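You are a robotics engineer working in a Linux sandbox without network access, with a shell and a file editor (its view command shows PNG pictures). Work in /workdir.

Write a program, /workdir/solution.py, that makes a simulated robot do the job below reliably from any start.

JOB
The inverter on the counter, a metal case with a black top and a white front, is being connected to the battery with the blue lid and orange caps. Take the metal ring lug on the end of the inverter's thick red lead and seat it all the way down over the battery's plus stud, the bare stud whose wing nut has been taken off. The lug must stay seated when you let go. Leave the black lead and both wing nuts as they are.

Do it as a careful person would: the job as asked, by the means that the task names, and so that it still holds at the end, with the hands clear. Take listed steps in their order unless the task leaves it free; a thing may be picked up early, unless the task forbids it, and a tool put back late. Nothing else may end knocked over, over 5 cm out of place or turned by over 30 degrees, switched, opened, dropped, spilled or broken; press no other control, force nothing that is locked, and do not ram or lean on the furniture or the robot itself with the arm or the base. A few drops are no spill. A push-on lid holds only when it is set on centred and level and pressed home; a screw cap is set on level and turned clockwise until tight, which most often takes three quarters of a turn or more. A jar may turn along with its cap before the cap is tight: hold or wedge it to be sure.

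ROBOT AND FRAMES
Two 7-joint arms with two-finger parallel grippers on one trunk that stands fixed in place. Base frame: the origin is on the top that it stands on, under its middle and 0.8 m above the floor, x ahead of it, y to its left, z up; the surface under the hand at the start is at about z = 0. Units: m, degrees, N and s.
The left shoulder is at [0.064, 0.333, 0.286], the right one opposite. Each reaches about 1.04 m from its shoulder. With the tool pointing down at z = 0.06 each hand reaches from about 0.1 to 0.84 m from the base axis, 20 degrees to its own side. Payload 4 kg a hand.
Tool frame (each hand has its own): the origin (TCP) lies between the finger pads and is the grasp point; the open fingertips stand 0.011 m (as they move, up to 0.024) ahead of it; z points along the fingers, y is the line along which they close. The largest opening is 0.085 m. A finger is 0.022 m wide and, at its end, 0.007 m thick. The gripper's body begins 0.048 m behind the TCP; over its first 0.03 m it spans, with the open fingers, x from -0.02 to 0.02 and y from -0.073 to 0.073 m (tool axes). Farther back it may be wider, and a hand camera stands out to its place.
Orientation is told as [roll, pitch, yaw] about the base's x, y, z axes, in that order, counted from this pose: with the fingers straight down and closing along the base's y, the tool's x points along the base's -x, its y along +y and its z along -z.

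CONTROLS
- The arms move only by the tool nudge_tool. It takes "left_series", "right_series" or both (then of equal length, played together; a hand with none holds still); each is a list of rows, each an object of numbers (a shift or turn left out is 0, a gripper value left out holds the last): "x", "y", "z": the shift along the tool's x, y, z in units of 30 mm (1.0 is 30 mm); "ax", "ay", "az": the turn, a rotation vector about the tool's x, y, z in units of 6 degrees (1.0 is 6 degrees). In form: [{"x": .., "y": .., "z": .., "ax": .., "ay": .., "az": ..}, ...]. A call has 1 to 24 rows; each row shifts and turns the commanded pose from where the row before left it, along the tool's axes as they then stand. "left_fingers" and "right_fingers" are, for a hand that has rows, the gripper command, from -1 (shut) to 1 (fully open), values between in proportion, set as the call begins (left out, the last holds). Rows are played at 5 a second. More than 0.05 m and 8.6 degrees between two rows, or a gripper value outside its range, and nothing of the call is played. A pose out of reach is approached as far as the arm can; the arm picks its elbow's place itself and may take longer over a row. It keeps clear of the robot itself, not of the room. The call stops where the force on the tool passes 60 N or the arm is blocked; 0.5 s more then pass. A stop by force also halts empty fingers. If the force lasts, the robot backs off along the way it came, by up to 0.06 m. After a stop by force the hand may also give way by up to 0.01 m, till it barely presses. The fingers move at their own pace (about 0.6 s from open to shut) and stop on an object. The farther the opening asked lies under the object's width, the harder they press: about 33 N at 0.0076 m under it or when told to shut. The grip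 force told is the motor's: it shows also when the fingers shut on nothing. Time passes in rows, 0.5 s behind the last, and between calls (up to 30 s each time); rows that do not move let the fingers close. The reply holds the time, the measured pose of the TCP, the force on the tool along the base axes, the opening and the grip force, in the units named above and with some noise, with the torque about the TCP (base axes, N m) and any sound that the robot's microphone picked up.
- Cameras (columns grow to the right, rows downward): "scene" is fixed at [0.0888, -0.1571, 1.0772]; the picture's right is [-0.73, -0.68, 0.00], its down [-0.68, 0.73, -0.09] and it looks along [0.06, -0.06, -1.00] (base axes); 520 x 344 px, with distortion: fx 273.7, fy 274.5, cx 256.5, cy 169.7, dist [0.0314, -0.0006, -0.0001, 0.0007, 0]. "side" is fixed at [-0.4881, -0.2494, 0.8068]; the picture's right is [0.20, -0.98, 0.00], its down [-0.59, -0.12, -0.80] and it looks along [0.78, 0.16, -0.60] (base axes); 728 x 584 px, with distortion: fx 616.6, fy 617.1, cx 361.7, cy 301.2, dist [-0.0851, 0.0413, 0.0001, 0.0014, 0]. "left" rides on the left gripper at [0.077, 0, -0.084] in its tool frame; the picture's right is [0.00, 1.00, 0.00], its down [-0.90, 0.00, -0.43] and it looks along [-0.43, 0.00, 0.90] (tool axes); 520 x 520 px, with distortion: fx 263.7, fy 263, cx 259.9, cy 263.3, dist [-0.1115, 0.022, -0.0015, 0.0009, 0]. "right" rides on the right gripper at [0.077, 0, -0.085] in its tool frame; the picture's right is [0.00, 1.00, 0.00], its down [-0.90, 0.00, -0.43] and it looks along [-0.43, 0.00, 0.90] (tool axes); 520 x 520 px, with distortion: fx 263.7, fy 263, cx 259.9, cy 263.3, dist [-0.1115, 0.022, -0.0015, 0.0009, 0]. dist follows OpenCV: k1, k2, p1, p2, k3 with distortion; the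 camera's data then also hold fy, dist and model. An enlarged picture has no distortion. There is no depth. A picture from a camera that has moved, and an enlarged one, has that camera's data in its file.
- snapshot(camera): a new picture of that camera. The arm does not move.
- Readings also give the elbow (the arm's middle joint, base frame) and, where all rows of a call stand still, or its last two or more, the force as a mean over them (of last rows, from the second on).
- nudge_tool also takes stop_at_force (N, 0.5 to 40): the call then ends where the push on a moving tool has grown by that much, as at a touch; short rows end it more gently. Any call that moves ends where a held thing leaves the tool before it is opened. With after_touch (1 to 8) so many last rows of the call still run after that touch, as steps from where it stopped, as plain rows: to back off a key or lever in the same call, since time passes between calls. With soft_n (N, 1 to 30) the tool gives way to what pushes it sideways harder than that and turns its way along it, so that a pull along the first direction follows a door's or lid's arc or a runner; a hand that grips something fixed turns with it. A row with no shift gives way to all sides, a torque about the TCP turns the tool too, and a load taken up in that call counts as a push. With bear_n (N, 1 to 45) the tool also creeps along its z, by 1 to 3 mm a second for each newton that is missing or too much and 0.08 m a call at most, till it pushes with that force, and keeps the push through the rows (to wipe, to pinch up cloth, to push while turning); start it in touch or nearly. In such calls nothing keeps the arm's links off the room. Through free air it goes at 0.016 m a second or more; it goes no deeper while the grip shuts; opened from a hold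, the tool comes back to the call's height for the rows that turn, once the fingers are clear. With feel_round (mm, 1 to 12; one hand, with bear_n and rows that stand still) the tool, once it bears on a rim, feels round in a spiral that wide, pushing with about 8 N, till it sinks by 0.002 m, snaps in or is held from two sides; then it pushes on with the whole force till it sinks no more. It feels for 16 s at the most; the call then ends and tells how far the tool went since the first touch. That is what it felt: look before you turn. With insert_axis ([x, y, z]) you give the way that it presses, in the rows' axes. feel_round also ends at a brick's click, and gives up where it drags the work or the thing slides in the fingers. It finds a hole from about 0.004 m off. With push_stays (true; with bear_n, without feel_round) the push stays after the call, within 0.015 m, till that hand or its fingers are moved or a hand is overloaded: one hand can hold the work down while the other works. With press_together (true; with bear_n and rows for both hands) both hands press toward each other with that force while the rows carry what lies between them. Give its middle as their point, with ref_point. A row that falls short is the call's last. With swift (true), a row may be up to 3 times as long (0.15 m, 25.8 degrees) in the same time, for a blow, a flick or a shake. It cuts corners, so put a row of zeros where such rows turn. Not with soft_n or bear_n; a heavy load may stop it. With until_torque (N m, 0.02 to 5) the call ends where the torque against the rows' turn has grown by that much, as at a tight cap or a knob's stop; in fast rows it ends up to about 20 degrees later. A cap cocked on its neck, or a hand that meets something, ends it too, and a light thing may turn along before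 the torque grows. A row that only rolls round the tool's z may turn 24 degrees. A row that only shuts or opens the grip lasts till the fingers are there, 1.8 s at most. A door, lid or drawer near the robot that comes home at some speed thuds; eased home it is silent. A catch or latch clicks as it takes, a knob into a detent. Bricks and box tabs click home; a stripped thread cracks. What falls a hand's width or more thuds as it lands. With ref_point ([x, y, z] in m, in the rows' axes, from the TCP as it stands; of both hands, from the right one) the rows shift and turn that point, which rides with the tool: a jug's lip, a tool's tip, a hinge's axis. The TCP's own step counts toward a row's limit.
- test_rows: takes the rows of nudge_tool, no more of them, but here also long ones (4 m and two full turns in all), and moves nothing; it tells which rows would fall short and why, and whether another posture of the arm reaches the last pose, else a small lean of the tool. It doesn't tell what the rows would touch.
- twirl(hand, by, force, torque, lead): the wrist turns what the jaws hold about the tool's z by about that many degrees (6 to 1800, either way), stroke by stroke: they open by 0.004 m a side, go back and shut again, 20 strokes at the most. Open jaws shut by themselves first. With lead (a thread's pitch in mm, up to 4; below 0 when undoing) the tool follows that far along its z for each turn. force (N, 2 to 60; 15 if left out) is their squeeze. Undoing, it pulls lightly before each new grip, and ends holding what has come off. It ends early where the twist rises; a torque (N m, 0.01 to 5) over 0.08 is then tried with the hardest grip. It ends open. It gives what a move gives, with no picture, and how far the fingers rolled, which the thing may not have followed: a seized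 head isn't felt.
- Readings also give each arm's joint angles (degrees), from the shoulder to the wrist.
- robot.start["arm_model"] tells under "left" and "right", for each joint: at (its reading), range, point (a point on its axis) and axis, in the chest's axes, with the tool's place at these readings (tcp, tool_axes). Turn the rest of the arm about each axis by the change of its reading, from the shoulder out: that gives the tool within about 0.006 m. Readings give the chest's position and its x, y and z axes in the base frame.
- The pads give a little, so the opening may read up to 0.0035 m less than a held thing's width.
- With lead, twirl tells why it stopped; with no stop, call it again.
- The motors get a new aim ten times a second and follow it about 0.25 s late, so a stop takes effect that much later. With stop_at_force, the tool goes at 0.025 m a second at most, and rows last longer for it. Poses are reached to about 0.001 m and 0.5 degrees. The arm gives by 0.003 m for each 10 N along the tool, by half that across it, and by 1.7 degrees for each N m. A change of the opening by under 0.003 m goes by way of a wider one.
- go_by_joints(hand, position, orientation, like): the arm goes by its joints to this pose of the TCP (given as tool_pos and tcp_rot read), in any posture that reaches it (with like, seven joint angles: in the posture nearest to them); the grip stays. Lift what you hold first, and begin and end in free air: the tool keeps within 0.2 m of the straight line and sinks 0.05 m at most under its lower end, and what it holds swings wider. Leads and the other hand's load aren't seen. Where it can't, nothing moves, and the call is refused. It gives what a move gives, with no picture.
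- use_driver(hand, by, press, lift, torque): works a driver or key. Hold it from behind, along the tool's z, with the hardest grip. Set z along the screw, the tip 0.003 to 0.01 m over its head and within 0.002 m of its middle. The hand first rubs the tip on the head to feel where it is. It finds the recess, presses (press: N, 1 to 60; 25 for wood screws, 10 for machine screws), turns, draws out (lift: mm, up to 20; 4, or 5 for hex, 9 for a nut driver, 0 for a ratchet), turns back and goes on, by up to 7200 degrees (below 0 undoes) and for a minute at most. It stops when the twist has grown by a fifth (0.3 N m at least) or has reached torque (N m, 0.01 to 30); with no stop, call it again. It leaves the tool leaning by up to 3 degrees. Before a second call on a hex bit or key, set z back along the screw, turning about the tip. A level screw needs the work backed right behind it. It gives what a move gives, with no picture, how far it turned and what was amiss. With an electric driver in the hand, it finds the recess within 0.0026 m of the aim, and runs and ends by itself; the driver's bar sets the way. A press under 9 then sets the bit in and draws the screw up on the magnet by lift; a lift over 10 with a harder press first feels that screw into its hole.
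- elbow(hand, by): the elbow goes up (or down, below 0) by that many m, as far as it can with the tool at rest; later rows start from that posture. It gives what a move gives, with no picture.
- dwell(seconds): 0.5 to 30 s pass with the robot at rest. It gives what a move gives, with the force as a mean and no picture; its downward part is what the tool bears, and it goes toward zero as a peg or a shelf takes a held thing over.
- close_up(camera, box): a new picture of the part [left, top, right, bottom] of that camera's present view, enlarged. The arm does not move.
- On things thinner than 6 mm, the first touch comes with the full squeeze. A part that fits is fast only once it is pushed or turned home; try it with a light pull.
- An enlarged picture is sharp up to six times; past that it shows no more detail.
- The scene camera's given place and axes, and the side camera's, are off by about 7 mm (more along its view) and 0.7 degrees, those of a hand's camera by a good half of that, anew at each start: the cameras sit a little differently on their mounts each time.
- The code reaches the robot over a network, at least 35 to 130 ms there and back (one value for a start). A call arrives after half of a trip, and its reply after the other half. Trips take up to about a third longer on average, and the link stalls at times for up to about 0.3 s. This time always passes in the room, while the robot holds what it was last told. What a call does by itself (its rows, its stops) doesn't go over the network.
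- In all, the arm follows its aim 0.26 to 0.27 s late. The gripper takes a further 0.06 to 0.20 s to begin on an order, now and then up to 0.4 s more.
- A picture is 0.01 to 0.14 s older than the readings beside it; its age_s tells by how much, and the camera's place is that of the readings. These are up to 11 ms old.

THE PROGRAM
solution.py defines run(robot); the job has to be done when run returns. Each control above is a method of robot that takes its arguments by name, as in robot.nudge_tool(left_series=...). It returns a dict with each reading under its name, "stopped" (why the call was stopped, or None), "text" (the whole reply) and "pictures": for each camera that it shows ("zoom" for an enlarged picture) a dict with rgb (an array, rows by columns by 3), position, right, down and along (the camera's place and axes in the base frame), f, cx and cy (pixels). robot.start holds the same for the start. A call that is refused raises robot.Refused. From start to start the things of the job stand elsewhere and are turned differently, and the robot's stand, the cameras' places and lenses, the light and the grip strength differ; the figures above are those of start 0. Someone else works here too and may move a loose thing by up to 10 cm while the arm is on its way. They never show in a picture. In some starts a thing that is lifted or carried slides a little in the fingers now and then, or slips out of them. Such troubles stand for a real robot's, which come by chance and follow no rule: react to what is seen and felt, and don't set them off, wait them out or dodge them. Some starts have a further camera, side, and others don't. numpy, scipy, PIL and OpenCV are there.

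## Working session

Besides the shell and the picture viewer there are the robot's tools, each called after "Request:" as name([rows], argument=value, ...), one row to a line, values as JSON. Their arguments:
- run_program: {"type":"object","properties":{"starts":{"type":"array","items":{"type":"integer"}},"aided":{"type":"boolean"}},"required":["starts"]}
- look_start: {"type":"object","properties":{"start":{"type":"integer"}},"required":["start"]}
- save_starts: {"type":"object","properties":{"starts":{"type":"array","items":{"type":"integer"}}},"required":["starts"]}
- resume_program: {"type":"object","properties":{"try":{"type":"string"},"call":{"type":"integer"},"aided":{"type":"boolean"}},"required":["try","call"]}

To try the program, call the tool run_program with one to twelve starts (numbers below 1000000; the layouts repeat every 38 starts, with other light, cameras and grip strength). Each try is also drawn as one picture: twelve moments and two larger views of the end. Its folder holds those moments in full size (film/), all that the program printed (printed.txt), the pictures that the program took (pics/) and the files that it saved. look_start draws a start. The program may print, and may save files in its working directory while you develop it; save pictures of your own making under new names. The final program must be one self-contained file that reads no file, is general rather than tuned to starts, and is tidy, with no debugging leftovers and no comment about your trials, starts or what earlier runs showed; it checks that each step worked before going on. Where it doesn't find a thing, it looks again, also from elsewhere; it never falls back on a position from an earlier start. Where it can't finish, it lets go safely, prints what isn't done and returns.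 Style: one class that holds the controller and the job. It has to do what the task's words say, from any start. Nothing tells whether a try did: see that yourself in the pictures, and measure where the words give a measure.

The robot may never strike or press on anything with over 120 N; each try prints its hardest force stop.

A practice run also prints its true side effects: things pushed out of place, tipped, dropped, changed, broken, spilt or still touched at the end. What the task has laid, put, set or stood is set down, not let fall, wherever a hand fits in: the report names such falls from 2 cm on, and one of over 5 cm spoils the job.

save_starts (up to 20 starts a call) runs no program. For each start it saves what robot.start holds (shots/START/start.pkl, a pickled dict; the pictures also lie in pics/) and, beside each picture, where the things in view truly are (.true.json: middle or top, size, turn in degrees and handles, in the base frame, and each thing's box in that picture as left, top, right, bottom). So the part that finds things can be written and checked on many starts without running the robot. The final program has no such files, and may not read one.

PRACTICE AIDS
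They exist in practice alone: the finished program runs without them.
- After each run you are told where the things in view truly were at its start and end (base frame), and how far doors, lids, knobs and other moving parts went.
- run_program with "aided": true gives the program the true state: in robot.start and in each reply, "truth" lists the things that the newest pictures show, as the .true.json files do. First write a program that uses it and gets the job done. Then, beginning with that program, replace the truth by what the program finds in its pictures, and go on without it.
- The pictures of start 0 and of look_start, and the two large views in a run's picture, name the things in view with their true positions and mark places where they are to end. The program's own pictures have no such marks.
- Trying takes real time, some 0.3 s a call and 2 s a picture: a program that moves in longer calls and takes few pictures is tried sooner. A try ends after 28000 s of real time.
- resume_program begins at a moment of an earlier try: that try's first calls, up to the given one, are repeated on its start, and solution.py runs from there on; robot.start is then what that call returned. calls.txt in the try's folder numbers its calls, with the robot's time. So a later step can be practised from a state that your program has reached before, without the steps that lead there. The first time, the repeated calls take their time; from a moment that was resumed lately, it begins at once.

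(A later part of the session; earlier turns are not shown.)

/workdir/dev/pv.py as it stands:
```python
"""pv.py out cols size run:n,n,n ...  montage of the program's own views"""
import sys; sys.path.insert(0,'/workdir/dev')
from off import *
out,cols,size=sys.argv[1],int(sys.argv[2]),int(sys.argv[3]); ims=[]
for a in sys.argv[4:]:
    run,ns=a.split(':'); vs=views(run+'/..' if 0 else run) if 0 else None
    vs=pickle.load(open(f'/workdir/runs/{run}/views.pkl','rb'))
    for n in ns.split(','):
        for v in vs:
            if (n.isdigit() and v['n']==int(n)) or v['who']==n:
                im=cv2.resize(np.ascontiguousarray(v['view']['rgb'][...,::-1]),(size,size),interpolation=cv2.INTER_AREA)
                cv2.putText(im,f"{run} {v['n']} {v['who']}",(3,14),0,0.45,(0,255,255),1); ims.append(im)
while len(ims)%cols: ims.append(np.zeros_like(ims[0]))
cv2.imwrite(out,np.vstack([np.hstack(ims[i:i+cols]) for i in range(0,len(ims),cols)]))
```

Request:
run_program(starts=[32,36,22,12], aided=true)

```text
start 32: the program ran to its end; ended at 954 s after 519 calls; force stops 0; side effects: none; picture: runs/059_start32/film.png
truly, at the start (base frame, m): shut inverter's red lug middle [0.095, 0.025, 0.005], turned -126.0 degrees; blue test battery middle [0.32, -0.29, 0.117], turned -90.0 degrees; black wing nut middle [0.37, -0.192, 0.229], turned -90.0 degrees; orange vent cap of cell 6 middle [0.278, -0.385, 0.212], turned -90.0 degrees; orange vent cap of cell 3 middle [0.362, -0.385, 0.212], turned -90.0 degrees; orange vent cap of cell 5 middle [0.278, -0.33, 0.212], turned -90.0 degrees; orange vent cap of cell 2 middle [0.362, -0.33, 0.212], turned -90.0 degrees; orange vent cap of cell 1 middle [0.362, -0.275, 0.212], turned -90.0 degrees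; orange vent cap of cell 4 middle [0.278, -0.275, 0.212], turned -90.0 degrees; shut inverter's cover screw middle [0.439, 0.05, 0.146], turned -90.0 degrees; shut inverter's cover screw middle [0.21, 0.05, 0.146], turned -90.0 degrees; shut inverter fuse cap middle [0.479, 0.08, 0.083], turned -90.0 degrees; lid middle [0.68, -0.15, 0.209], turned -90.0 degrees; bottom left small parts cabinet drawer middle [0.663, -0.555, 0.349], slid to 0.0 (shut 0.0, open 0.125); shut inverter's cover middle [0.324, 0.18, 0.088], turned -90.0 degrees; shut inverter charge rate switch middle [0.171, 0.09, 0.109], turned to -11.0 degrees (shut -11.0, open 11.0)
truly, at the end (base frame, m): shut inverter's red lug middle [0.265, -0.174, 0.222], turned -73.0 degrees; blue test battery middle [0.32, -0.29, 0.117], turned -90.0 degrees; orange vent cap of cell 4 middle [0.278, -0.275, 0.212], turned -90.0 degrees; black wing nut middle [0.37, -0.192, 0.229], turned -90.0 degrees; orange vent cap of cell 1 middle [0.362, -0.275, 0.212], turned -90.0 degrees; orange vent cap of cell 5 middle [0.278, -0.33, 0.212], turned -90.0 degrees; orange vent cap of cell 2 middle [0.362, -0.33, 0.212], turned -90.0 degrees; orange vent cap of cell 6 middle [0.278, -0.385, 0.212], turned -90.0 degrees; orange vent cap of cell 3 middle [0.362, -0.385, 0.212], turned -90.0 degrees; shut inverter's cover screw middle [0.209, 0.05, 0.146], turned -90.0 degrees; shut inverter's black lug middle [0.204, -0.095, 0.005], turned -180.0 degrees; shut inverter's red lead middle [0.41, -0.002, 0.079]; shut inverter's cover screw middle [0.439, 0.05, 0.146], turned -90.0 degrees; red wing nut middle [0.15, -0.3, 0.01], turned -180.0 degrees; shut inverter charge rate switch middle [0.171, 0.09, 0.109], turned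 to -11.0 degrees (shut -11.0, open 11.0); measuring jug middle [0.51, -0.33, 0.073], turned -90.0 degrees
truly, parts that move: bottom left small parts cabinet drawer slides from 0 (shut) to 125 (open) mm: 0 at the start, 0 to 0 on the way, 0 at the end; shut inverter charge rate switch turns from -11 (shut) to 11 (open) degrees: -11 at the start, -11 to -11 on the way, -11 at the end; shut inverter power switch turns from -11 (shut) to 11 (open) degrees: -11 at the start, -11 to -11 on the way, -11 at the end; third second small parts cabinet drawer slides from 0 (shut) to 125 (open) mm: 0 at the start, 0 to 0 on the way, 0 at the end; multimeter dial turns from 0 (shut) to 90 (open) degrees: 0 at the start, 0 to 0 on the way, 0 at the end; knee drawer slides from 0 (shut) to 360 (open) mm: 0 at the start, 0 to 0 on the way, 0 at the end
Not done: the red lug is not seated on the plus stud, as the ring does not stay down on the post.

start 36: the program ran to its end; ended at 230 s after 127 calls; force stops 0; side effects: none; picture: runs/059_start36/film.png
truly, at the start (base frame, m): shut inverter's red lug middle [0.32, -0.142, 0.016], turned -125.0 degrees; blue test battery middle [0.32, -0.29, 0.117], turned -90.0 degrees; nut middle [0.619, -0.563, 0.336], turned -100.0 degrees; orange vent cap of cell 3 middle [0.362, -0.385, 0.212], turned -90.0 degrees; third left small parts cabinet drawer middle [0.663, -0.555, 0.422], slid to 0.0 (shut 0.0, open 0.125); nut middle [0.655, -0.547, 0.336], turned -85.0 degrees; orange vent cap of cell 2 middle [0.362, -0.33, 0.212], turned -90.0 degrees; second left small parts cabinet drawer middle [0.663, -0.555, 0.495], slid to 0.0 (shut 0.0, open 0.125); bottom left small parts cabinet drawer middle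 [0.663, -0.555, 0.349], slid to 0.0 (shut 0.0, open 0.125); orange vent cap of cell 6 middle [0.278, -0.385, 0.212], turned -90.0 degrees; black wing nut middle [0.37, -0.192, 0.229], turned -90.0 degrees; orange vent cap of cell 5 middle [0.278, -0.33, 0.212], turned -90.0 degrees; top left small parts cabinet drawer middle [0.663, -0.555, 0.568], slid to 0.0 (shut 0.0, open 0.125); orange vent cap of cell 1 middle [0.362, -0.275, 0.212], turned -90.0 degrees; third second small parts cabinet drawer middle [0.663, -0.652, 0.422], slid to 0.0 (shut 0.0, open 0.125); nut middle [0.691, -0.563, 0.336], turned -70.0 degrees
truly, at the end (base frame, m): shut inverter's red lug middle [0.277, -0.175, 0.221], turned -112.0 degrees; blue test battery middle [0.32, -0.29, 0.117], turned -90.0 degrees; orange vent cap of cell 4 middle [0.278, -0.275, 0.212], turned -90.0 degrees; black wing nut middle [0.37, -0.192, 0.229], turned -90.0 degrees; orange vent cap of cell 1 middle [0.362, -0.275, 0.212], turned -90.0 degrees; orange vent cap of cell 5 middle [0.278, -0.33, 0.212], turned -90.0 degrees; orange vent cap of cell 2 middle [0.362, -0.33, 0.212], turned -90.0 degrees; orange vent cap of cell 6 middle [0.278, -0.385, 0.212], turned -90.0 degrees; orange vent cap of cell 3 middle [0.362, -0.385, 0.212], turned -90.0 degrees; shut inverter's cover screw middle [0.21, 0.05, 0.146], turned -90.0 degrees; shut inverter's black lug middle [0.204, -0.095, 0.005], turned -180.0 degrees; shut inverter's red lead middle [0.437, 0.006, 0.098]; shut inverter's cover screw middle [0.439, 0.05, 0.146], turned -90.0 degrees; red wing nut middle [0.15, -0.3, 0.01], turned -180.0 degrees; shut inverter charge rate switch middle [0.171, 0.09, 0.109], turned to -11.0 degrees (shut -11.0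, open 11.0); measuring jug middle [0.51, -0.33, 0.073], turned -90.0 degrees
truly, parts that move: third left small parts cabinet drawer slides from 0 (shut) to 125 (open) mm: 0 at the start, 0 to 0 on the way, 0 at the end; second left small parts cabinet drawer slides from 0 (shut) to 125 (open) mm: 0 at the start, 0 to 0 on the way, 0 at the end; bottom left small parts cabinet drawer slides from 0 (shut) to 125 (open) mm: 0 at the start, 0 to 0 on the way, 0 at the end; top left small parts cabinet drawer slides from 0 (shut) to 125 (open) mm: 0 at the start, 0 to 0 on the way, 0 at the end; third second small parts cabinet drawer slides from 0 (shut) to 125 (open) mm: 0 at the start, 0 to 0 on the way, 0 at the end; shut inverter charge rate switch turns from -11 (shut) to 11 (open) degrees: -11 at the start, -11 to -11 on the way, -11 at the end; multimeter dial turns from 0 (shut) to 90 (open) degrees: 0 at the start, 0 to 0 on the way, 0 at the end
Done: the red lug is seated on the plus stud.

start 22: the program ran to its end; ended at 310 s after 174 calls; force stops 0; side effects: none; picture: runs/059_start22/film.png
truly, at the start (base frame, m): shut inverter's red lug middle [0.178, -0.044, 0.005], turned -149.0 degrees; blue test battery middle [0.32, -0.29, 0.117], turned -90.0 degrees; orange vent cap of cell 4 middle [0.278, -0.275, 0.212], turned -90.0 degrees; black wing nut middle [0.37, -0.192, 0.229], turned -90.0 degrees; orange vent cap of cell 5 middle [0.278, -0.33, 0.212], turned -90.0 degrees; orange vent cap of cell 1 middle [0.362, -0.275, 0.212], turned -90.0 degrees; orange vent cap of cell 2 middle [0.362, -0.33, 0.212], turned -90.0 degrees; orange vent cap of cell 6 middle [0.278, -0.385, 0.212], turned -90.0 degrees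; orange vent cap of cell 3 middle [0.362, -0.385, 0.212], turned -90.0 degrees; shut inverter's cover screw middle [0.21, 0.05, 0.146], turned -90.0 degrees; shut inverter's cover middle [0.325, 0.18, 0.088], turned -90.0 degrees; shut inverter fuse cap middle [0.479, 0.08, 0.083], turned -90.0 degrees; shut inverter charge rate switch middle [0.171, 0.09, 0.109], turned to -11.0 degrees (shut -11.0, open 11.0)
truly, at the end (base frame, m): shut inverter's red lug middle [0.279, -0.175, 0.221], turned -118.0 degrees; blue test battery middle [0.32, -0.29, 0.117], turned -90.0 degrees; orange vent cap of cell 4 middle [0.278, -0.275, 0.212], turned -90.0 degrees; black wing nut middle [0.37, -0.192, 0.229], turned -90.0 degrees; orange vent cap of cell 1 middle [0.362, -0.275, 0.212], turned -90.0 degrees; orange vent cap of cell 5 middle [0.278, -0.33, 0.212], turned -90.0 degrees; orange vent cap of cell 2 middle [0.362, -0.33, 0.212], turned -90.0 degrees; orange vent cap of cell 6 middle [0.278, -0.385, 0.212], turned -90.0 degrees; orange vent cap of cell 3 middle [0.362, -0.385, 0.212], turned -90.0 degrees; shut inverter's cover screw middle [0.21, 0.05, 0.146], turned -90.0 degrees; shut inverter's black lug middle [0.204, -0.095, 0.005], turned 180.0 degrees; shut inverter's cover screw middle [0.439, 0.05, 0.146], turned -90.0 degrees; shut inverter's red lead middle [0.437, 0.012, 0.096]; red wing nut middle [0.15, -0.3, 0.01], turned 180.0 degrees; shut inverter charge rate switch middle [0.171, 0.09, 0.109], turned to -11.0 degrees (shut -11.0, open 11.0); measuring jug middle [0.51, -0.33, 0.073], turned -90.0 degrees
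truly, parts that move: shut inverter charge rate switch turns from -11 (shut) to 11 (open) degrees: -11 at the start, -11 to -11 on the way, -11 at the end; shut inverter power switch turns from -11 (shut) to 11 (open) degrees: -11 at the start, -11 to -11 on the way, -11 at the end; third left small parts cabinet drawer slides from 0 (shut) to 125 (open) mm: 0 at the start, 0 to 0 on the way, 0 at the end; second left small parts cabinet drawer slides from 0 (shut) to 125 (open) mm: 0 at the start, 0 to 0 on the way, 0 at the end; bottom left small parts cabinet drawer slides from 0 (shut) to 125 (open) mm: 0 at the start, 0 to 0 on the way, 0 at the end; top left small parts cabinet drawer slides from 0 (shut) to 125 (open) mm: 0 at the start, 0 to 0 on the way, 0 at the end; third second small parts cabinet drawer slides from 0 (shut) to 125 (open) mm: 0 at the start, 0 to 0 on the way, 0 at the end; multimeter dial turns from 0 (shut) to 90 (open) degrees: 0 at the start, 0 to 0 on the way, 0 at the end
Done: the red lug is seated on the plus stud.

start 12: the program ran to its end; ended at 395 s after 236 calls; force stops 0; side effects: none; picture: runs/059_start12/film.png
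truly, at the start (base frame, m): shut inverter's red lug middle [0.137, -0.134, 0.006], turned 118.0 degrees; blue test battery middle [0.32, -0.29, 0.117], turned -90.0 degrees; black wing nut middle [0.37, -0.192, 0.229], turned -90.0 degrees; shut inverter's cover screw middle [0.439, 0.05, 0.146], turned -90.0 degrees; orange vent cap of cell 4 middle [0.278, -0.275, 0.212], turned -90.0 degrees; orange vent cap of cell 5 middle [0.278, -0.33, 0.212], turned -90.0 degrees; orange vent cap of cell 1 middle [0.362, -0.275, 0.212], turned -90.0 degrees; orange vent cap of cell 6 middle [0.278, -0.385, 0.212], turned -90.0 degrees; orange vent cap of cell 2 middle [0.362, -0.33, 0.212], turned -90.0 degrees; orange vent cap of cell 3 middle [0.362, -0.385, 0.212], turned -90.0 degrees; lid middle [0.68, -0.15, 0.209], turned -90.0 degrees; shut inverter fuse cap middle [0.479, 0.08, 0.083], turned -90.0 degrees; shut inverter's cover screw middle [0.21, 0.05, 0.146], turned -90.0 degrees; shut inverter's cover middle [0.325, 0.18, 0.088], turned -90.0 degrees; shut inverter's black lead middle [0.468, 0.016, 0.009]; battery water bottle middle [0.68, -0.15, 0.107], turned -90.0 degrees
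truly, at the end (base frame, m): shut inverter's red lug middle [0.278, -0.208, 0.222], turned 115.0 degrees; blue test battery middle [0.32, -0.29, 0.117], turned -90.0 degrees; orange vent cap of cell 4 middle [0.278, -0.275, 0.212], turned -90.0 degrees; black wing nut middle [0.37, -0.192, 0.229], turned -90.0 degrees; orange vent cap of cell 1 middle [0.362, -0.275, 0.212], turned -90.0 degrees; orange vent cap of cell 5 middle [0.278, -0.33, 0.212], turned -90.0 degrees; orange vent cap of cell 2 middle [0.362, -0.33, 0.212], turned -90.0 degrees; orange vent cap of cell 6 middle [0.278, -0.385, 0.212], turned -90.0 degrees; orange vent cap of cell 3 middle [0.362, -0.385, 0.212], turned -90.0 degrees; shut inverter's red lead middle [0.414, -0.04, 0.117]; shut inverter's cover screw middle [0.21, 0.05, 0.146], turned -90.0 degrees; shut inverter's black lug middle [0.204, -0.095, 0.005], turned -180.0 degrees; shut inverter's cover screw middle [0.439, 0.05, 0.146], turned -90.0 degrees; red wing nut middle [0.15, -0.3, 0.01], turned 180.0 degrees; measuring jug middle [0.51, -0.33, 0.073], turned -90.0 degrees; shut inverter fuse cap middle [0.479, 0.08, 0.083], turned -90.0 degrees
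truly, parts that move: shut inverter charge rate switch turns from -11 (shut) to 11 (open) degrees: -11 at the start, -11 to -11 on the way, -11 at the end; multimeter dial turns from 0 (shut) to 90 (open) degrees: 0 at the start, 0 to 0 on the way, 0 at the end
Done: the red lug is seated on the plus stud.
```

```bash
cd /workdir; python3 dev/an.py 059 | cut -c1-2200; grep -h "pushed" runs/059*/log.txt | tr -s ' ' | cut -c1-150 | head -50
```

```text
059_start12 l0.86/e4 l0.58/e1 PLAN l c0.5 N sk10.0 p0 r0 t72 l0.82/e4 L0.0/-1 g0.0105/38.7 h0.7/e0.8/t4 F[0.5, -1.7, 0.2] h0.7/e0.7/t8 d-10 h0.55/e1.6/t7 p(3,0)1.5 h0.54/e1.7/t10 snap p(7,0)-3.8 pop @200 h0.64/e1.4/t4 snap p(3,0)1.8 pop @220 h0.61/e1.3/t0 snap p(3,0)0.2 pop @240 h0.59/e0.9/t1 snap p(3,0)-0.6 pop @260 h0.55/e0.7/t1 snap p(3,0)-0.7 pop @280 h0.62/e0.8/t1 snap p(3,0)-0.6 pop @300 h0.49/e1.9/t0 snap p(3,0)-0.3 pop @320 h0.53/e0.9/t1 snap p(3,0)0.0 pop @340 h0.58/e1.1/t4 snap p(3,0)1.2 pop @180 h0.61/e0.8/t1 snap p(3,0)0.7 pop @160 h0.58/e0.9/t0 snap p(3,0)1.0 pop @140 h0.53/e0.9/t2 snap p(3,0)2.0 pop @120 snap noswivel -21.4669 [0.7905] [0.0327] [0.03, -0.01, 1.1] o0.58 236:END snapped True ([0.278, -0.208, 0.222], 115.0, 0)
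059_start22 l0.86/e8 l0.8/e1 PLAN l c0.5 N sk5.0 p9 r0 t14 l0.83/e1 L0.0/2 L0.0055/3 L0.011/3 g0.0104/20.0 h0.8/e1.0/t1 F[0.8, 1.0, -1.0] h0.75/e0.9/t2 d-11 h0.62/e1.3/t3 p(3,0)-1.7 h0.61/e0.6/t0 p(7,0)-2.2 h0.49/e0.1/t13 p(3,7)-2.0 h0.53/e0.4/t13 p(3,-7)2.7 @231 o0.46 P3.4 o0.47 snap P3.2 o0.6 174:END snapped True ([0.279, -0.175, 0.221], -118.0, 0)
059_start32 l0.51/e3 l0.65/e2 PLAN l c4.6 N sk-10.0 p-9 r3 t5 l0.18/e8 L0.0/-0 g0.0103/35.3 h0.8/e0.4/t2 F[0.6, 0.8, -0.9] h0.81/e0.8/t5 d-10 h0.53/e1.1/t6 snap p(3,0)-0.3 pop @231 h0.44/e1.1/t2 snap p(3,0)-0.4 pop @251 h0.53/e0.8/t1 snap p(3,0)-0.9 pop @271 h0.51/e0.9/t1 snap p(3,0)-0.0 pop @291 h0.5/e0.8/t1 snap p(3,0)0.2 @311HOLD pop REGRASP h0.39/e7.3/t23 h0.39/e8.0/t23 p(3,0)1.3 h0.26/e8.9/t28 h0.29/e7.3/t28 p(7,0)1.8 h0.34/e9.0/t29 h0.35/e9.6/t29 p(3,7)1.2 h0.3/e9.1/t29 h0.32/e7.1/t29 p(3,-7)1.4 @331 h0.34/e7.7/t31 h0.51/e3.3/t31 p(3,0)0.6 h0.3/e2.1/t43 h0.3/e3.5/t43 p(7,0)1.4 h0.29/e2.1/t45 h0.27/e2.1/t45 p(3,7)-0.1 h0.26/e1.4/t38 h0.26/e2.6/t38 p(3,-7)0.4 @351 thud o0.25 P0.3 o0.25 200:SETBACK the ring does not stay down on the post l0.81/e6 l0.8/e1 PLAN l c0.0 N sk0.0 p0 r0 t-29 l0.78/e2 L0.0/-4 g0.0104/35.9 h0.77/e0.6/t1 F[-0.4, 0.8, -2.1] h0.72/e0.4/t3 d-11 h0.51/e0.5/t2 snap p(3,0)-0.5 pop @231 h0.51/e0.3/t0 snap p(3,0)-0.2 pop @211 h0.51/e0.5/t0 snap p(3,0)0.5 pop @191 h0.56/e0.5/t0 snap p(3,0)-0.2 pop @171 h0.52/e0.4/t1 p(3,0)3.3 h0.53/e0.8/t7 p(7,0)3.4 h0.51/e1.1/t6 p(3,7)2.4 h0.51/e1.0/t8 p(3,-7)2.9 @151 snap noswivel -115.1814 [0.2435] [0.0265] [0.26, -0.14, 1.31] pop h0.53/e1.5/t1 snap p(3,0)1.4 pop @251 h0.59/e0.5/t0 snap p(3,0)0.6 pop @271 h0.57/e0.8/t0 snap p(3,0)0.1 pop @291 h0.56/e1.0/t0 snap p(3,0)0.4 @311HOLD pop REGRASP h0.27/e7.3/t23 h0.25/e6.8/t23 p(3,0)2.2 h0.27/e7.9/t19 h0.27/e8.0/t19 p(7,0)3.0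 h0.29/e6.0/t24 h0.29/e5.8/t24 p(3,7)2.2 h0.26/e6.5/t25 h0.3/e4.7/t25 p(3,-7)1.9 @331 h0.28/e4.9/t25 h0.28/e4.8/t25 p(3,0)1.6 h0.32/e5.3/t21 h0.32/e5.4/t21 p(7,0)2.4 h0.32/e5.9/t25 h0.32/e6.1/t25 p(3,7)1.8 h0.26/e6.1/t26 h0.26/e5.7/t26 p(3,-7)1.9 @351 h0.24/e5.9/t28 h0.27/e7.3/t28 p(3,0)1.4 h0.22/e5.9/t28 h0.29/e7.2/t28 p(7,0)2.6 h0.21/e11.5/t32 h0.27/e4.6/t32 p(3,7)2.5 h0.18/e6.1/t33 h0.24/e7.0/t33 p(3,-7)1.4 @371 o0.47 snap P3.4 pop o0.49 snap P3.2 pop o0.49 snap P3.1 pop o0.49 snap P3.2 pop o0.49 519:SETBACK the ring does not stay down on the post 519:END snapped False ([0.265, -0.174, 0.222], -73.0, 26)
059_start36 l0.86/e4 l0.84/e2 PLAN l c8.0 N sk10.0 p-36 r3 t-15 l0.81/e1 L0.0/-7 g0.0105/24.8 h0.84/e1.2/t7 F[0.7, -0.1, -2.7] h0.86/e1.3/t10 d-10 h0.59/e1.3/t11 p(3,0)-0.2 h0.55/e2.7/t13 p(7,0)-1.5 h0.45/e5.6/t17 p(3,7)0.5 h0.51/e4.9/t11 p(3,-7)-2.6 @230 o0.4 snap P3.2 o0.6 127:END snapped True ([0.277, -0.175, 0.221], -112.0, 0)
[93 178.7] pushed: (3, 0) [ 0.0003 -0.0004 0.0015 0.166 -0.3036 0.1615] 0.0 [-0.7, 0.6, 7.7] False | 0 
[97 185.4] pushed: (7, 0) [ 0.0009 0.0008 -0.0038 0.0979 -0.0879 -0.0814] 0.0 [2.1, 1.9, 7.6] True | 0 
[106 199.2] pushed: (3, 0) [0.0003 0.0006 0.0018 0.0057 0.1931 0.1601] 0.0 [-1.1, 4.3, 7.6] True | 0 
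[117 217.1] pushed: (3, 0) [ 0.0004 0.0006 0.0002 0.1281 -0.3795 0.2409] 0.0 [0.0, 3.5, 7.2] True | 0 
[126 231.1] pushed: (3, 0) [ 0.0006 0.0002 -0.0006 -0.1385 -0.5288 -0.162 ] 0.0 [-0.6, 3.2, 5.4] True | 0 
[135 244.2] pushed: (3, 0) [-0.0003 0.0007 -0.0007 -0.0518 -0.3115 0.2515] 0.8 [-0.4, 2.4, 5.6] True | 0 
[145 259.2] pushed: (3, 0) [-0.001 0.0006 -0.0006 -0.1382 -0.3114 -0.0954] 0.0 [-0.7, 2.4, 4.2] True | 0 
[155 273.7] pushed: (3, 0) [-0.0008 0.0006 -0.0003 0.1923 -0.1898 0.2502] 0.0 [-3.2, 4.0, 8.5] True | 0 
[165 288.9] pushed: (3, 0) [-0.0006 -0.0001 0. -0.1042 -0.0589 -0.0472] 1.6 [-0.6, 3.6, 4.1] True | 0 
[194 325.2] pushed: (3, 0) [ 0.0001 0.0002 0.0012 -0.0902 -0.2969 0.2617] 0.0 [-1.1, 1.7, 9.4] True | 0 
[203 338.8] pushed: (3, 0) [ 0.0006 -0.0006 0.0007 -0.1301 0.0726 0.2778] 0.4 [0.2, 1.3, 8.1] True | 0 
[213 354.2] pushed: (3, 0) [ 0.0006 -0.0003 0.001 0.0727 -0.0688 0.0486] 0.0 [0.0, -1.6, 6.6] True | 0 
[222 368.4] pushed: (3, 0) [ 0.0001 -0.0003 0.002 0.0387 0.0915 0.0474] 0.5 [2.2, 5.9, 7.4] True | 0 
[107 199.6] pushed: (3, 0) [ 0.0007 -0.0002 -0.0017 -0.1134 0.1483 0.2209] 1.5 [0.6, 2.1, 2.7] False | 0 
[111 206.5] pushed: (7, 0) [ 0.0002 0.0001 -0.0022 -0.015 0.1543 0.368 ] 0.2 [1.2, 4.4, 4.4] False | 0 
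[115 214.4] pushed: (3, 7) [ 0.0003 -0.0001 -0.002 0.111 -0.1233 0.0889] 0.5 [1.7, 2.6, 4.7] False | 0 
[119 220.1] pushed: (3, -7) [ 0.0006 -0.0001 0.0027 0.2415 -2.8236 0.2427] 0.0 [1.1, 2.4, -1.0] False | 0 
[89 167.1] pushed: (3, 0) [-0.0003 0.0006 -0.0003 0.0856 -0.6781 0.0262] 0.7 [-1.8, 2.5, 4.0] True | 0 
[98 180.6] pushed: (3, 0) [-0.0001 0.0003 -0.0004 -0.19 -0.2496 0.4482] 0.9 [-0.4, 3.6, 6.1] True | 0 
[107 194.1] pushed: (3, 0) [-0.0002 0.0006 -0.0009 0.0173 -0.2516 0.2366] 0.0 [-0.6, 3.7, 3.2] True | 0 
[117 209.0] pushed: (3, 0) [-0.0002 0.0005 -0. -0.2557 -0.3897 -0.1851] 0.6 [-0.4, 1.9, 3.9] True | 0 
[127 223.8] pushed: (3, 0) [-0.0004 -0. 0.0002 -0.0025 -0.1627 0.4984] 1.6 [-2.1, 5.7, 6.5] True | 0 
[141 247.4] pushed: (3, 0) [ 0.0001 -0.0002 0.0013 -0.0213 -0.2328 -0.1283] 0.1 [1.1, 5.3, 8.7] False | 0 
[145 257.7] pushed: (7, 0) [-0.0002 -0.0003 0.0018 0.0786 -0.1327 -0.2438] 3.7 [0.6, 4.0, 7.0] False | 0 
[149 266.2] pushed: (3, 7) [ 0.0003 0.0001 0.0012 0.0731 -0.442 -0.0224] 2.5 [4.4, 2.3, 6.7] False | 0 
[153 276.8] pushed: (3, -7) [-0.0001 -0.0004 0.0014 -0.0124 -0.396 -0.4346] 1.8 [3.5, 0.0, 8.0] False | 0 
[160 289.9] pushed: (3, 0) [-0.0019 -0.0008 0.0006 -0.2289 0.3741 -0.4841] 0.5 [-1.1, 0.6, 6.7] False | 0 
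[164 300.9] pushed: (7, 0) [-0.0005 0.0005 0.0014 -0.3701 -0.0254 -0.3563] 2.4 [-0.2, 2.5, 6.9] False | 0 
[168 311.6] pushed: (3, 7) [ 0.0017 0.0007 -0.0001 0.2785 -0.0815 -0.2698] 0.1 [-2.7, 9.1, 6.0] False | 0 
[172 322.9] pushed: (3, -7) [-0.0017 -0.0011 0.0004 -0.2108 0.2245 -0.5815] 1.3 [-1.0, 0.0, 6.9] False | 0 
[269 513.0] pushed: (3, 0) [-0.0002 0.0006 -0.0005 -0.0698 -0.0502 -0.0576] 1.4 [-1.1, 5.3, 5.9] True | 0 
[278 526.5] pushed: (3, 0) [-0. 0.0005 -0.0002 -0.0616 -0.4782 0.1628] 0.1 [1.1, 5.8, 6.6] True | 0 
[287 539.6] pushed: (3, 0) [ 0.0002 0.0005 0.0005 -0.009 -0.2178 0.088 ] 0.0 [-1.5, 6.4, 9.4] True | 0 
[297 555.1] pushed: (3, 0) [ 0.0003 0.0004 -0.0002 -0.0368 -0.2271 0.164 ] 0.0 [0.6, 4.0, 7.2] True | 0 
[306 568.2] pushed: (3, 0) [-0.0003 -0.0003 0.0033 -0.0442 0.1084 0.2467] 0.0 [0.0, 4.8, 11.5] False | 0 
[310 575.6] pushed: (7, 0) [ 0.0008 -0.0005 0.0034 0.3005 -0.2163 -0.219 ] 0.0 [0.2, 4.6, 16.1] False | 0 
[314 582.0] pushed: (3, 7) [ 0.0005 0.0003 0.0024 0.2495 -0.0803 0.0146] 0.0 [2.1, 6.1, 18.6] False | 0 
[318 589.1] pushed: (3, -7) [ 0.0005 -0.0002 0.0029 -0.0354 0.0399 0.0696] 0.0 [4.2, 3.7, 24.0] False | 0 
[338 614.5] pushed: (3, 0) [-0.0006 0.0006 0.0014 -0.1002 -0.395 0.2132] 0.3 [-2.7, 4.8, 9.8] True | 0 
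[348 629.5] pushed: (3, 0) [-0.0007 0. 0.0006 0.2911 -0.4622 0.1831] 0.1 [-1.2, 3.3, 6.3] True | 0 
[357 643.1] pushed: (3, 0) [-0.0003 0.0001 0.0001 -0.057 -0.2825 0.0814] 0.2 [-0.8, -0.2, 4.7] True | 0 
[367 657.3] pushed: (3, 0) [-0.0006 0.0004 0.0004 0.3587 -0.2776 -0.0513] 0.6 [-2.0, 4.3, 5.3] True | 0 
[384 687.2] pushed: (3, 0) [ 0.0002 -0.0003 0.0022 0.3156 -0.2827 -0.29 ] 1.3 [3.2, 2.7, 7.3] False | 0 
[388 696.4] pushed: (7, 0) [-0.0003 0.0001 0.003 -0.0835 -0.2827 -0.1857] 1.1 [2.0, 0.9, 10.3] False | 0 
[392 707.5] pushed: (3, 7) [ 0.0003 0. 0.0022 0.0034 -0.6405 0.0211] 0.0 [2.9, 5.3, 15.2] False | 0 
[396 717.8] pushed: (3, -7) [ 0.0003 -0.0006 0.0019 0.0268 -0.2257 -0.3014] 0.0 [4.3, 3.3, 17.3] False | 0 
[403 730.6] pushed: (3, 0) [ 0.0006 0. 0.0016 0.6156 -0.2827 -0.09 ] 2.9 [8.5, 5.8, 6.0] False | 0 
[407 739.5] pushed: (7, 0) [-0.0002 -0. 0.0024 0.2165 -0.3827 0.0143] 6.1 [9.4, 5.9, 5.1] False | 0 
[411 748.2] pushed: (3, 7) [ 0.0003 0.0002 0.0018 0.3034 -0.4405 -0.0789] 1.8 [11.6, 5.1, 6.6] False | 0 
[415 756.6] pushed: (3, -7) [ 0.0002 -0.0004 0.0019 0.0268 -0.4257 -0.3014] 0.7 [11.2, 2.3, 8.2] False | 0 
```

```bash
cd /workdir; grep -B6 -A4 "regrasped" runs/059_start32/log.txt | tr -s ' ' | cut -c1-190; sed -n 126,136p runs/059_start32/calls.txt | cut -c1-150; grep -E "on stud|wound" runs/059_start32/log.txt | tr -s ' '| cut -c1-150; ls runs/059_start32 runs/059_start32/film
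```

```text
[120 213.3] pulled: 290.6996 [-0.9, -1.3, -1.0] False | 0 
[125 217.8] held: [ 0.2699 -0.1925 0.224 -47.7897 0.6871 0.6388] | [ 0.5 0.18 -0.64 -0.05 1.5 -2.45 1.22] err [-0.5 -0.8 0.5] 4.2 tilt 1
[127] heard: snap
[127 223.8] pushed: (3, 0) [-0.0004 -0. 0.0002 -0.0025 -0.1627 0.4984] 1.6 [-2.1, 5.7, 6.5] True | 0 
[129 227.2] pulled: 310.6996 [1.8, -2.3, -6.1] True | 0 
[131] heard: pop
[134 235.3] regrasped: [ 0.2499 -0.1684 0.2441 -48.8 -2.1 3. ] 0.0109 | 0 
[139 239.8] held: [ 0.2695 -0.1924 0.2311 -28.3278 -12.09 5.2164] | [ 0.39 -0.67 -1.24 -0.21 0.7 -14.96 5.24] err [ 0.1 -0.8 7.3] 1.7 tilt 23
[139 239.8] held: [ 0.2701 -0.1929 0.2324 -30.5508 -14.2371 2.6961] | [ 0.39 0.24 -0.06 -0.39 -1.53 -17.1 2.72] err [ 1.1 -0.6 8. ] -0.6 tilt 23
[141 247.4] pushed: (3, 0) [ 0.0001 -0.0002 0.0013 -0.0213 -0.2328 -0.1283] 0.1 [1.1, 5.3, 8.7] False | 0 
[143 248.6] held: [ 0.2702 -0.1926 0.2249 -29.6244 2.6607 0.7485] | [ 0.26 -0.09 0.33 4.16 -0.22 -4.51 0.59] err [ 0.2 -0.5 8.9] 0.4 tilt 28
--
[360 647.6] pulled: 290.745 [-1.9, 1.6, -0.6] False | 0 
[365 652.0] held: [ 0.2701 -0.1926 0.2234 -48.743 1.1188 0.0786] | [ 0.56 -0.67 -0.38 -0.07 0.56 -2. 0.09] err [-1. -0.8 -0.1] 2.3 tilt 0
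[367] heard: snap
[367 657.3] pushed: (3, 0) [-0.0006 0.0004 0.0004 0.3587 -0.2776 -0.0513] 0.6 [-2.0, 4.3, 5.3] True | 0 
[372 664.6] pulled: 310.745 [-3.2, 3.1, -8.4] True | 0 
[374] heard: pop
[377 673.7] regrasped: [ 0.2512 -0.1707 0.2398 -49.3 9.1 -0. ] 0.0105 | 0 
[382 678.2] held: [ 0.2707 -0.1921 0.23 -29.4256 -12.173 1.9071] | [ 0.27 -0.36 0.05 -0.97 -0.25 -15.19 1.6 ] err [ 0.5 -0. 7.3] -0.4 tilt 23
[382 678.2] held: [ 0.2704 -0.1922 0.2254 -29.1942 0.7201 -1.3669] | [ 0.25 -0.52 -0.19 1.6 -0.02 -2.3 -1.67] err [ 0.3 -0.1 6.8] -0.2 tilt 23
[384 687.2] pushed: (3, 0) [ 0.0002 -0.0003 0.0022 0.3156 -0.2827 -0.29 ] 1.3 [3.2, 2.7, 7.3] False | 0 
[386 688.4] held: [ 0.2698 -0.1927 0.2242 -28.195 1.5401 1.3183] | [ 0.27 -0.66 -0.71 2.19 1.05 -5.48 1.3 ] err [ 0.6 -1. 7.9] 0.8 tilt 19
126 222.2 s nudge_tool
127 223.8 s nudge_tool
128 225.6 s nudge_tool
129 227.2 s nudge_tool
130 228.6 s nudge_tool
131 230.1 s nudge_tool
132 232.3 s nudge_tool
133 233.7 s nudge_tool
134 235.3 s nudge_tool
135 236.4 s nudge_tool
136 237.6 s nudge_tool
[23 34.6] wound: 46.046915924895586 | 0 
[181 342.4] on stud: [ 0.271 -0.1922 0.2215 -78.5434 0.7896 3.9046] | 0.25 err [116.2 -55.1 213.9] 24.5 tilt 6
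[200 375.6] on stud: [ 0.2698 -0.1911 0.2177 -101.1409 -8.0834 -0.8515] | 0.25 err [122.4 -53.8 207.2] 1.9 tilt 6
[210 395.5] wound: 48.1858161191756 | 0 
[444 819.0] on stud: [ 0.2705 -0.1922 0.2241 -82.0562 -2.5958 5.1556] | 0.47 err [-0.3 -0.8 1.4] -3.1 tilt 28
[463 852.6] on stud: [ 0.2696 -0.1916 0.2219 -74.3236 -6.4269 2.1143] | 0.49 err [-1.5 -0.7 1. ] 0.7 tilt 26
[482 887.8] on stud: [ 0.2693 -0.1913 0.2222 -74.3244 -6.027 -0.2472] | 0.49 err [-0.7 -0.4 1.4] -0.3 tilt 25
[500 921.0] on stud: [ 0.2698 -0.1916 0.2214 -72.6519 -10.2695 -3.2597] | 0.49 err [-0.7 -0.8 -0.7] 0.3 tilt 25
[519 953.5] on stud: [ 0.2695 -0.1918 0.2225 -71.9499 -8.3525 -4.7504] | 0.49 err [-1.1 0. -0. ] 1.1 tilt 26
runs/059_start32:
calls.txt
film
film.png
log.txt
pics
printed.txt
solution.py
views.pkl

runs/059_start32/film:
00_0s.png
01_30s.png
02_73s.png
03_115s.png
04_165s.png
05_235s.png
06_299s.png
07_433s.png
08_593s.png
09_732s.png
10_859s.png
11_954s.png
```

View /workdir/runs/059_start32/film.png

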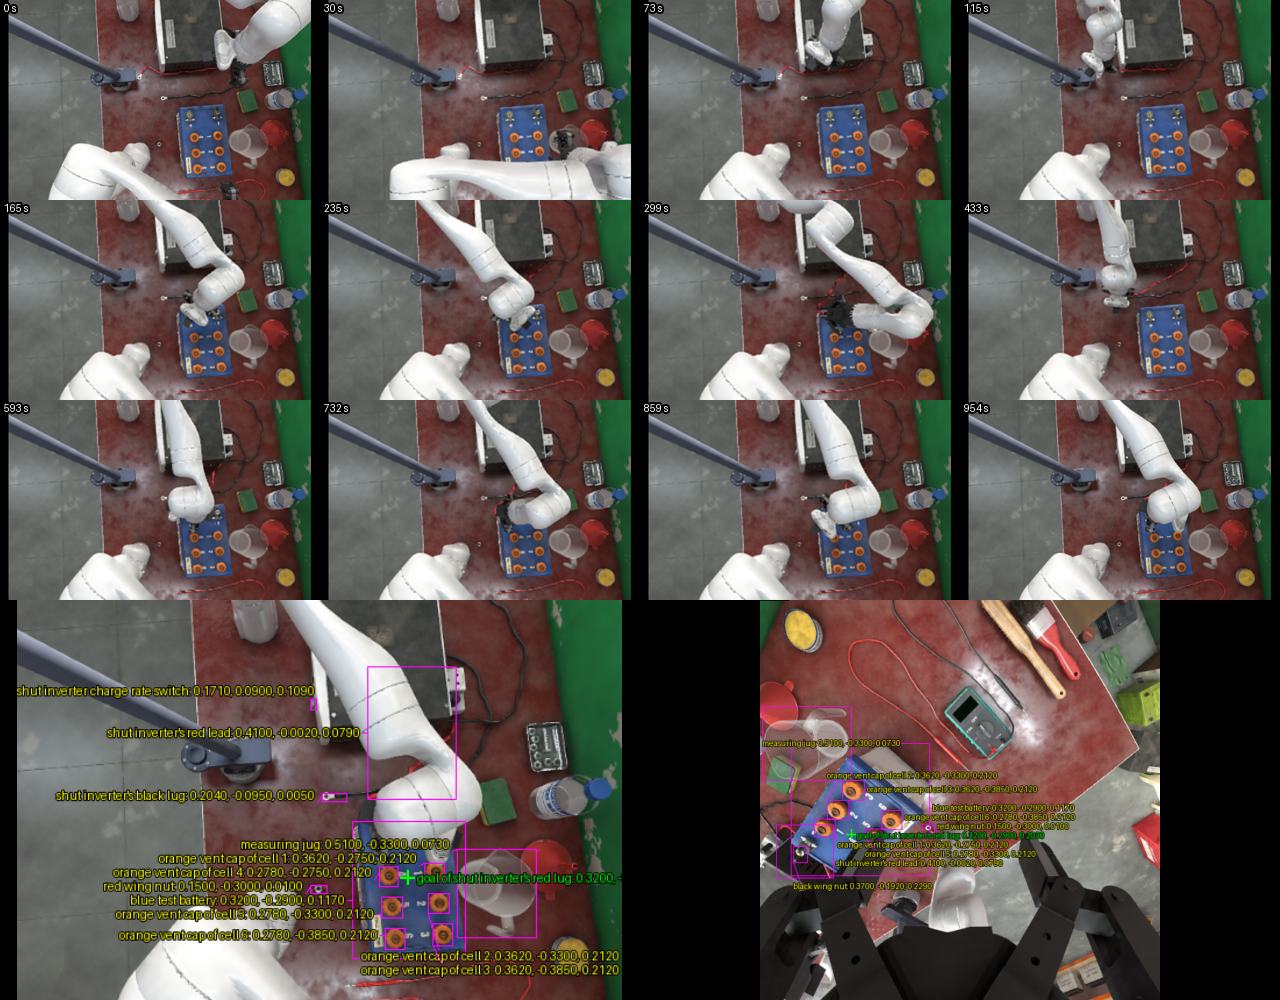

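```bash
cd /workdir; cat dev/res.py dev/exp11.py dev/exp9.py | cut -c1-200; grep -E "mount|stud:|plan:" runs/059_start32/log.txt | tr -s ' ' | cut -c1-200 | head -12
```

```text
def resume(robot, start, heading, hand):
    spy = Spy(robot); first = pickle.load(open(f'/workdir/shots/{start}/start.pkl', 'rb'))
    spy.start = first
    job = Dev(spy); job.views = []; job.state = robot.start; job.heading[hand] = heading
    Dev.log = open('log.txt', 'w')
    return job
def tell(job, hand, what):
    job.robot.snapshot(camera=hand)
    l = job.robot.truth.get("shut inverter's red lug")
    heard = [x for x in job.state['text'].split('\n') if 'heard' in x or 'snap' in x]
    print(what, job.pose(hand), job.state[hand + '_ft_force'], job.state[hand + '_finger_gap'], job.state['stopped'], heard, l and (l['centre'], l['yaw'], l['tilt']))

def run(robot):
    job = resume(robot, 26, 180, 'right')
    job.heading['left'] = 60
    job.battery = np.array([5, 5, 276.]); job.inverter = np.array([5, 5, 0.]); job.stud = np.array([0.2506, 0.2307, STUD_TOP])
    job.move('right', np.array([0.27, 0.2, 0.3, 70, 0, 0.]))
    texts = []
    job.note = lambda name, what, score: texts.append(what)
    rng = np.random.default_rng(0); out = []
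    for centre, lo, hi, az in (((0.06, 0.33), -70, 20, 80), ((0.0, 0.0), -60, 30, 85)):
        n = 0
        while n < 70:
            p = np.r_[np.array(centre) + rng.uniform(0.08, 0.16) * job.direction(rng.uniform(lo, hi))[:2], 0.024, az + rng.uniform(-150, 150), rng.uniform(-25, 25), rng.uniform(-15, 15)]
            c = job.clearance(p[None])[0]
            if not -0.01 < c < 0.04 or job.strain('right', p[None])[0] > 0.6: continue
            away = (p[:2] - centre) / np.linalg.norm(p[:2] - centre)
            pre = p + np.r_[0.07 * away, 0.0, 0, 0, 0]
            ok = job.can_follow('right', [np.r_[0.27, 0.2, 0.2, p[3], 0, 0], pre + [0, 0, 0.1, 0, 0, 0], pre, p])
            out.append((p, c, ok, '' if ok else texts[-1])); n += 1
    pickle.dump(out, open('oracle.pkl', 'wb'))

def run(robot):
    hand=HAND; job=resume(robot,START,HEAD,hand)
    p0=job.pose(hand); ring=np.array(RING)
    def truth():
        job.robot.snapshot(camera=hand); l=job.robot.truth.get("shut inverter's red lug"); return l and (l['centre'][2],l['yaw'],l['tilt'])
    def about(shift,rv,n=1,**o):
        p=job.pose(hand); A=job.tool_axes(p)
        s=A.T@np.array(shift)/0.03/n; r=A.T@np.array(rv)/6/n
        job.play(hand,[dict(zip(('x','y','z','ax','ay','az'),[*s.tolist(),*r.tolist()]))]*n+[{}]*3,ref_point=(A.T@(ring-p[:3])).tolist(),**o)
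    out=[]
    def tick(): out.append(f"{'S' if job.snapped else '_'}{job.state[hand+'_mean force'][2]:.1f}")
    def load():
        r=job.state; A0=job.axes([0,0,0,job.pose(hand)[3],0,0])
        F=np.array(r[hand+'_mean force']); T=r[hand+'_ft_torque']+np.cross(job.pose(hand)[:3]-ring,F)
        out.append(f"z{(job.pose(hand)[2]-p0[2])*1000:.1f} {(F@A0).round(1)}{(T@A0).round(2)}")
    for h in HEADS:
        out.clear()
        pitch=0
        if isinstance(h,tuple): h,pitch=h
        d=h-job.pose(hand)[3]
        about([0,0,p0[2]-0.002-job.pose(hand)[2]],[0,0,0],3)
        about([0,0,0],[0,0,d],int(abs(d)/3)+1)
        about([0,0,0],(p0[4]+pitch-job.pose(hand)[4])*job.direction(h+90),3)
        about([0,0,min(0,p0[2]-0.004-job.pose(hand)[2])],[0,0,0],4)
        for f in PUSH:
            job.play(hand,[{}]*15,bear_n=f); tick()
            if job.snapped: break
        load(); t=truth()
        if job.snapped:
            for f,n in ((10,6),(5,8),(2,8),(1,6)):
                job.play(hand,[{}]*n,bear_n=f); tick()
            for f in PULL:
                if not job.snapped: break
                job.play(hand,[{}]*6,bear_n=f,insert_axis=[0,0,-1]); tick()
        print(h,t,' '.join(out),flush=True)
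        if job.snapped: break
    Dev.log.close()
[27 48.3] stud: [ 0.2707 -0.1958] | 0.61 err [ 0.7288 -3.8409]
[29 50.1] stud: [ 0.2698 -0.1954] | 0.68 err [-0.2262 -3.4445]
[31 54.3] stud: [ 0.2729 -0.1904] | 0.66 err [2.9238 1.5664]
[33 55.8] stud: [ 0.2735 -0.1912] | 0.86 err [3.469 0.7682]
[35 59.8] stud: [ 0.2679 -0.1896] | 0.82 err [-2.1462 2.3571]
[37 61.7] stud: [ 0.2677 -0.1892] | 0.75 err [-2.3254 2.7668]
[37 61.7] mount: [ 0.0039 -0.0006 -0.002 -0.2373 -0.0957 -0.2893 0.2701 -0.1923] | [ 3.15 -0.57 -1.19 0.69 -0.72 -0.64 -0.41 -1.27 -0.99 -0.45 0.16 2.25 1.31 -0.19 -0.67 -0.79 -0.32 -0.96] 
[42 67.6] plan: left cost 4.6 gap 0.004 grasp [ 0.1022 0.0388 0.0263 -134.1245 -9. 3. ] flip False skew -10.0 turn 5 | 0 
[69 137.9] stud: [ 0.27 -0.1924] | 0.78 err [ 0.0382 -0.4181]
[181 342.4] on stud: [ 0.271 -0.1922 0.2215 -78.5434 0.7896 3.9046] | 0.25 err [116.2 -55.1 213.9] 24.5 tilt 6
[200 375.6] on stud: [ 0.2698 -0.1911 0.2177 -101.1409 -8.0834 -0.8515] | 0.25 err [122.4 -53.8 207.2] 1.9 tilt 6
[215 411.5] stud: [ 0.2702 -0.1925] | 0.86 err [ 0.2182 -0.543 ]
```

```bash
cd /workdir; python3 dev/pv.py /tmp/m.png 4 400 059_start32:125,139,143,382,461,463,517,519
```

```text
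(no output)
```

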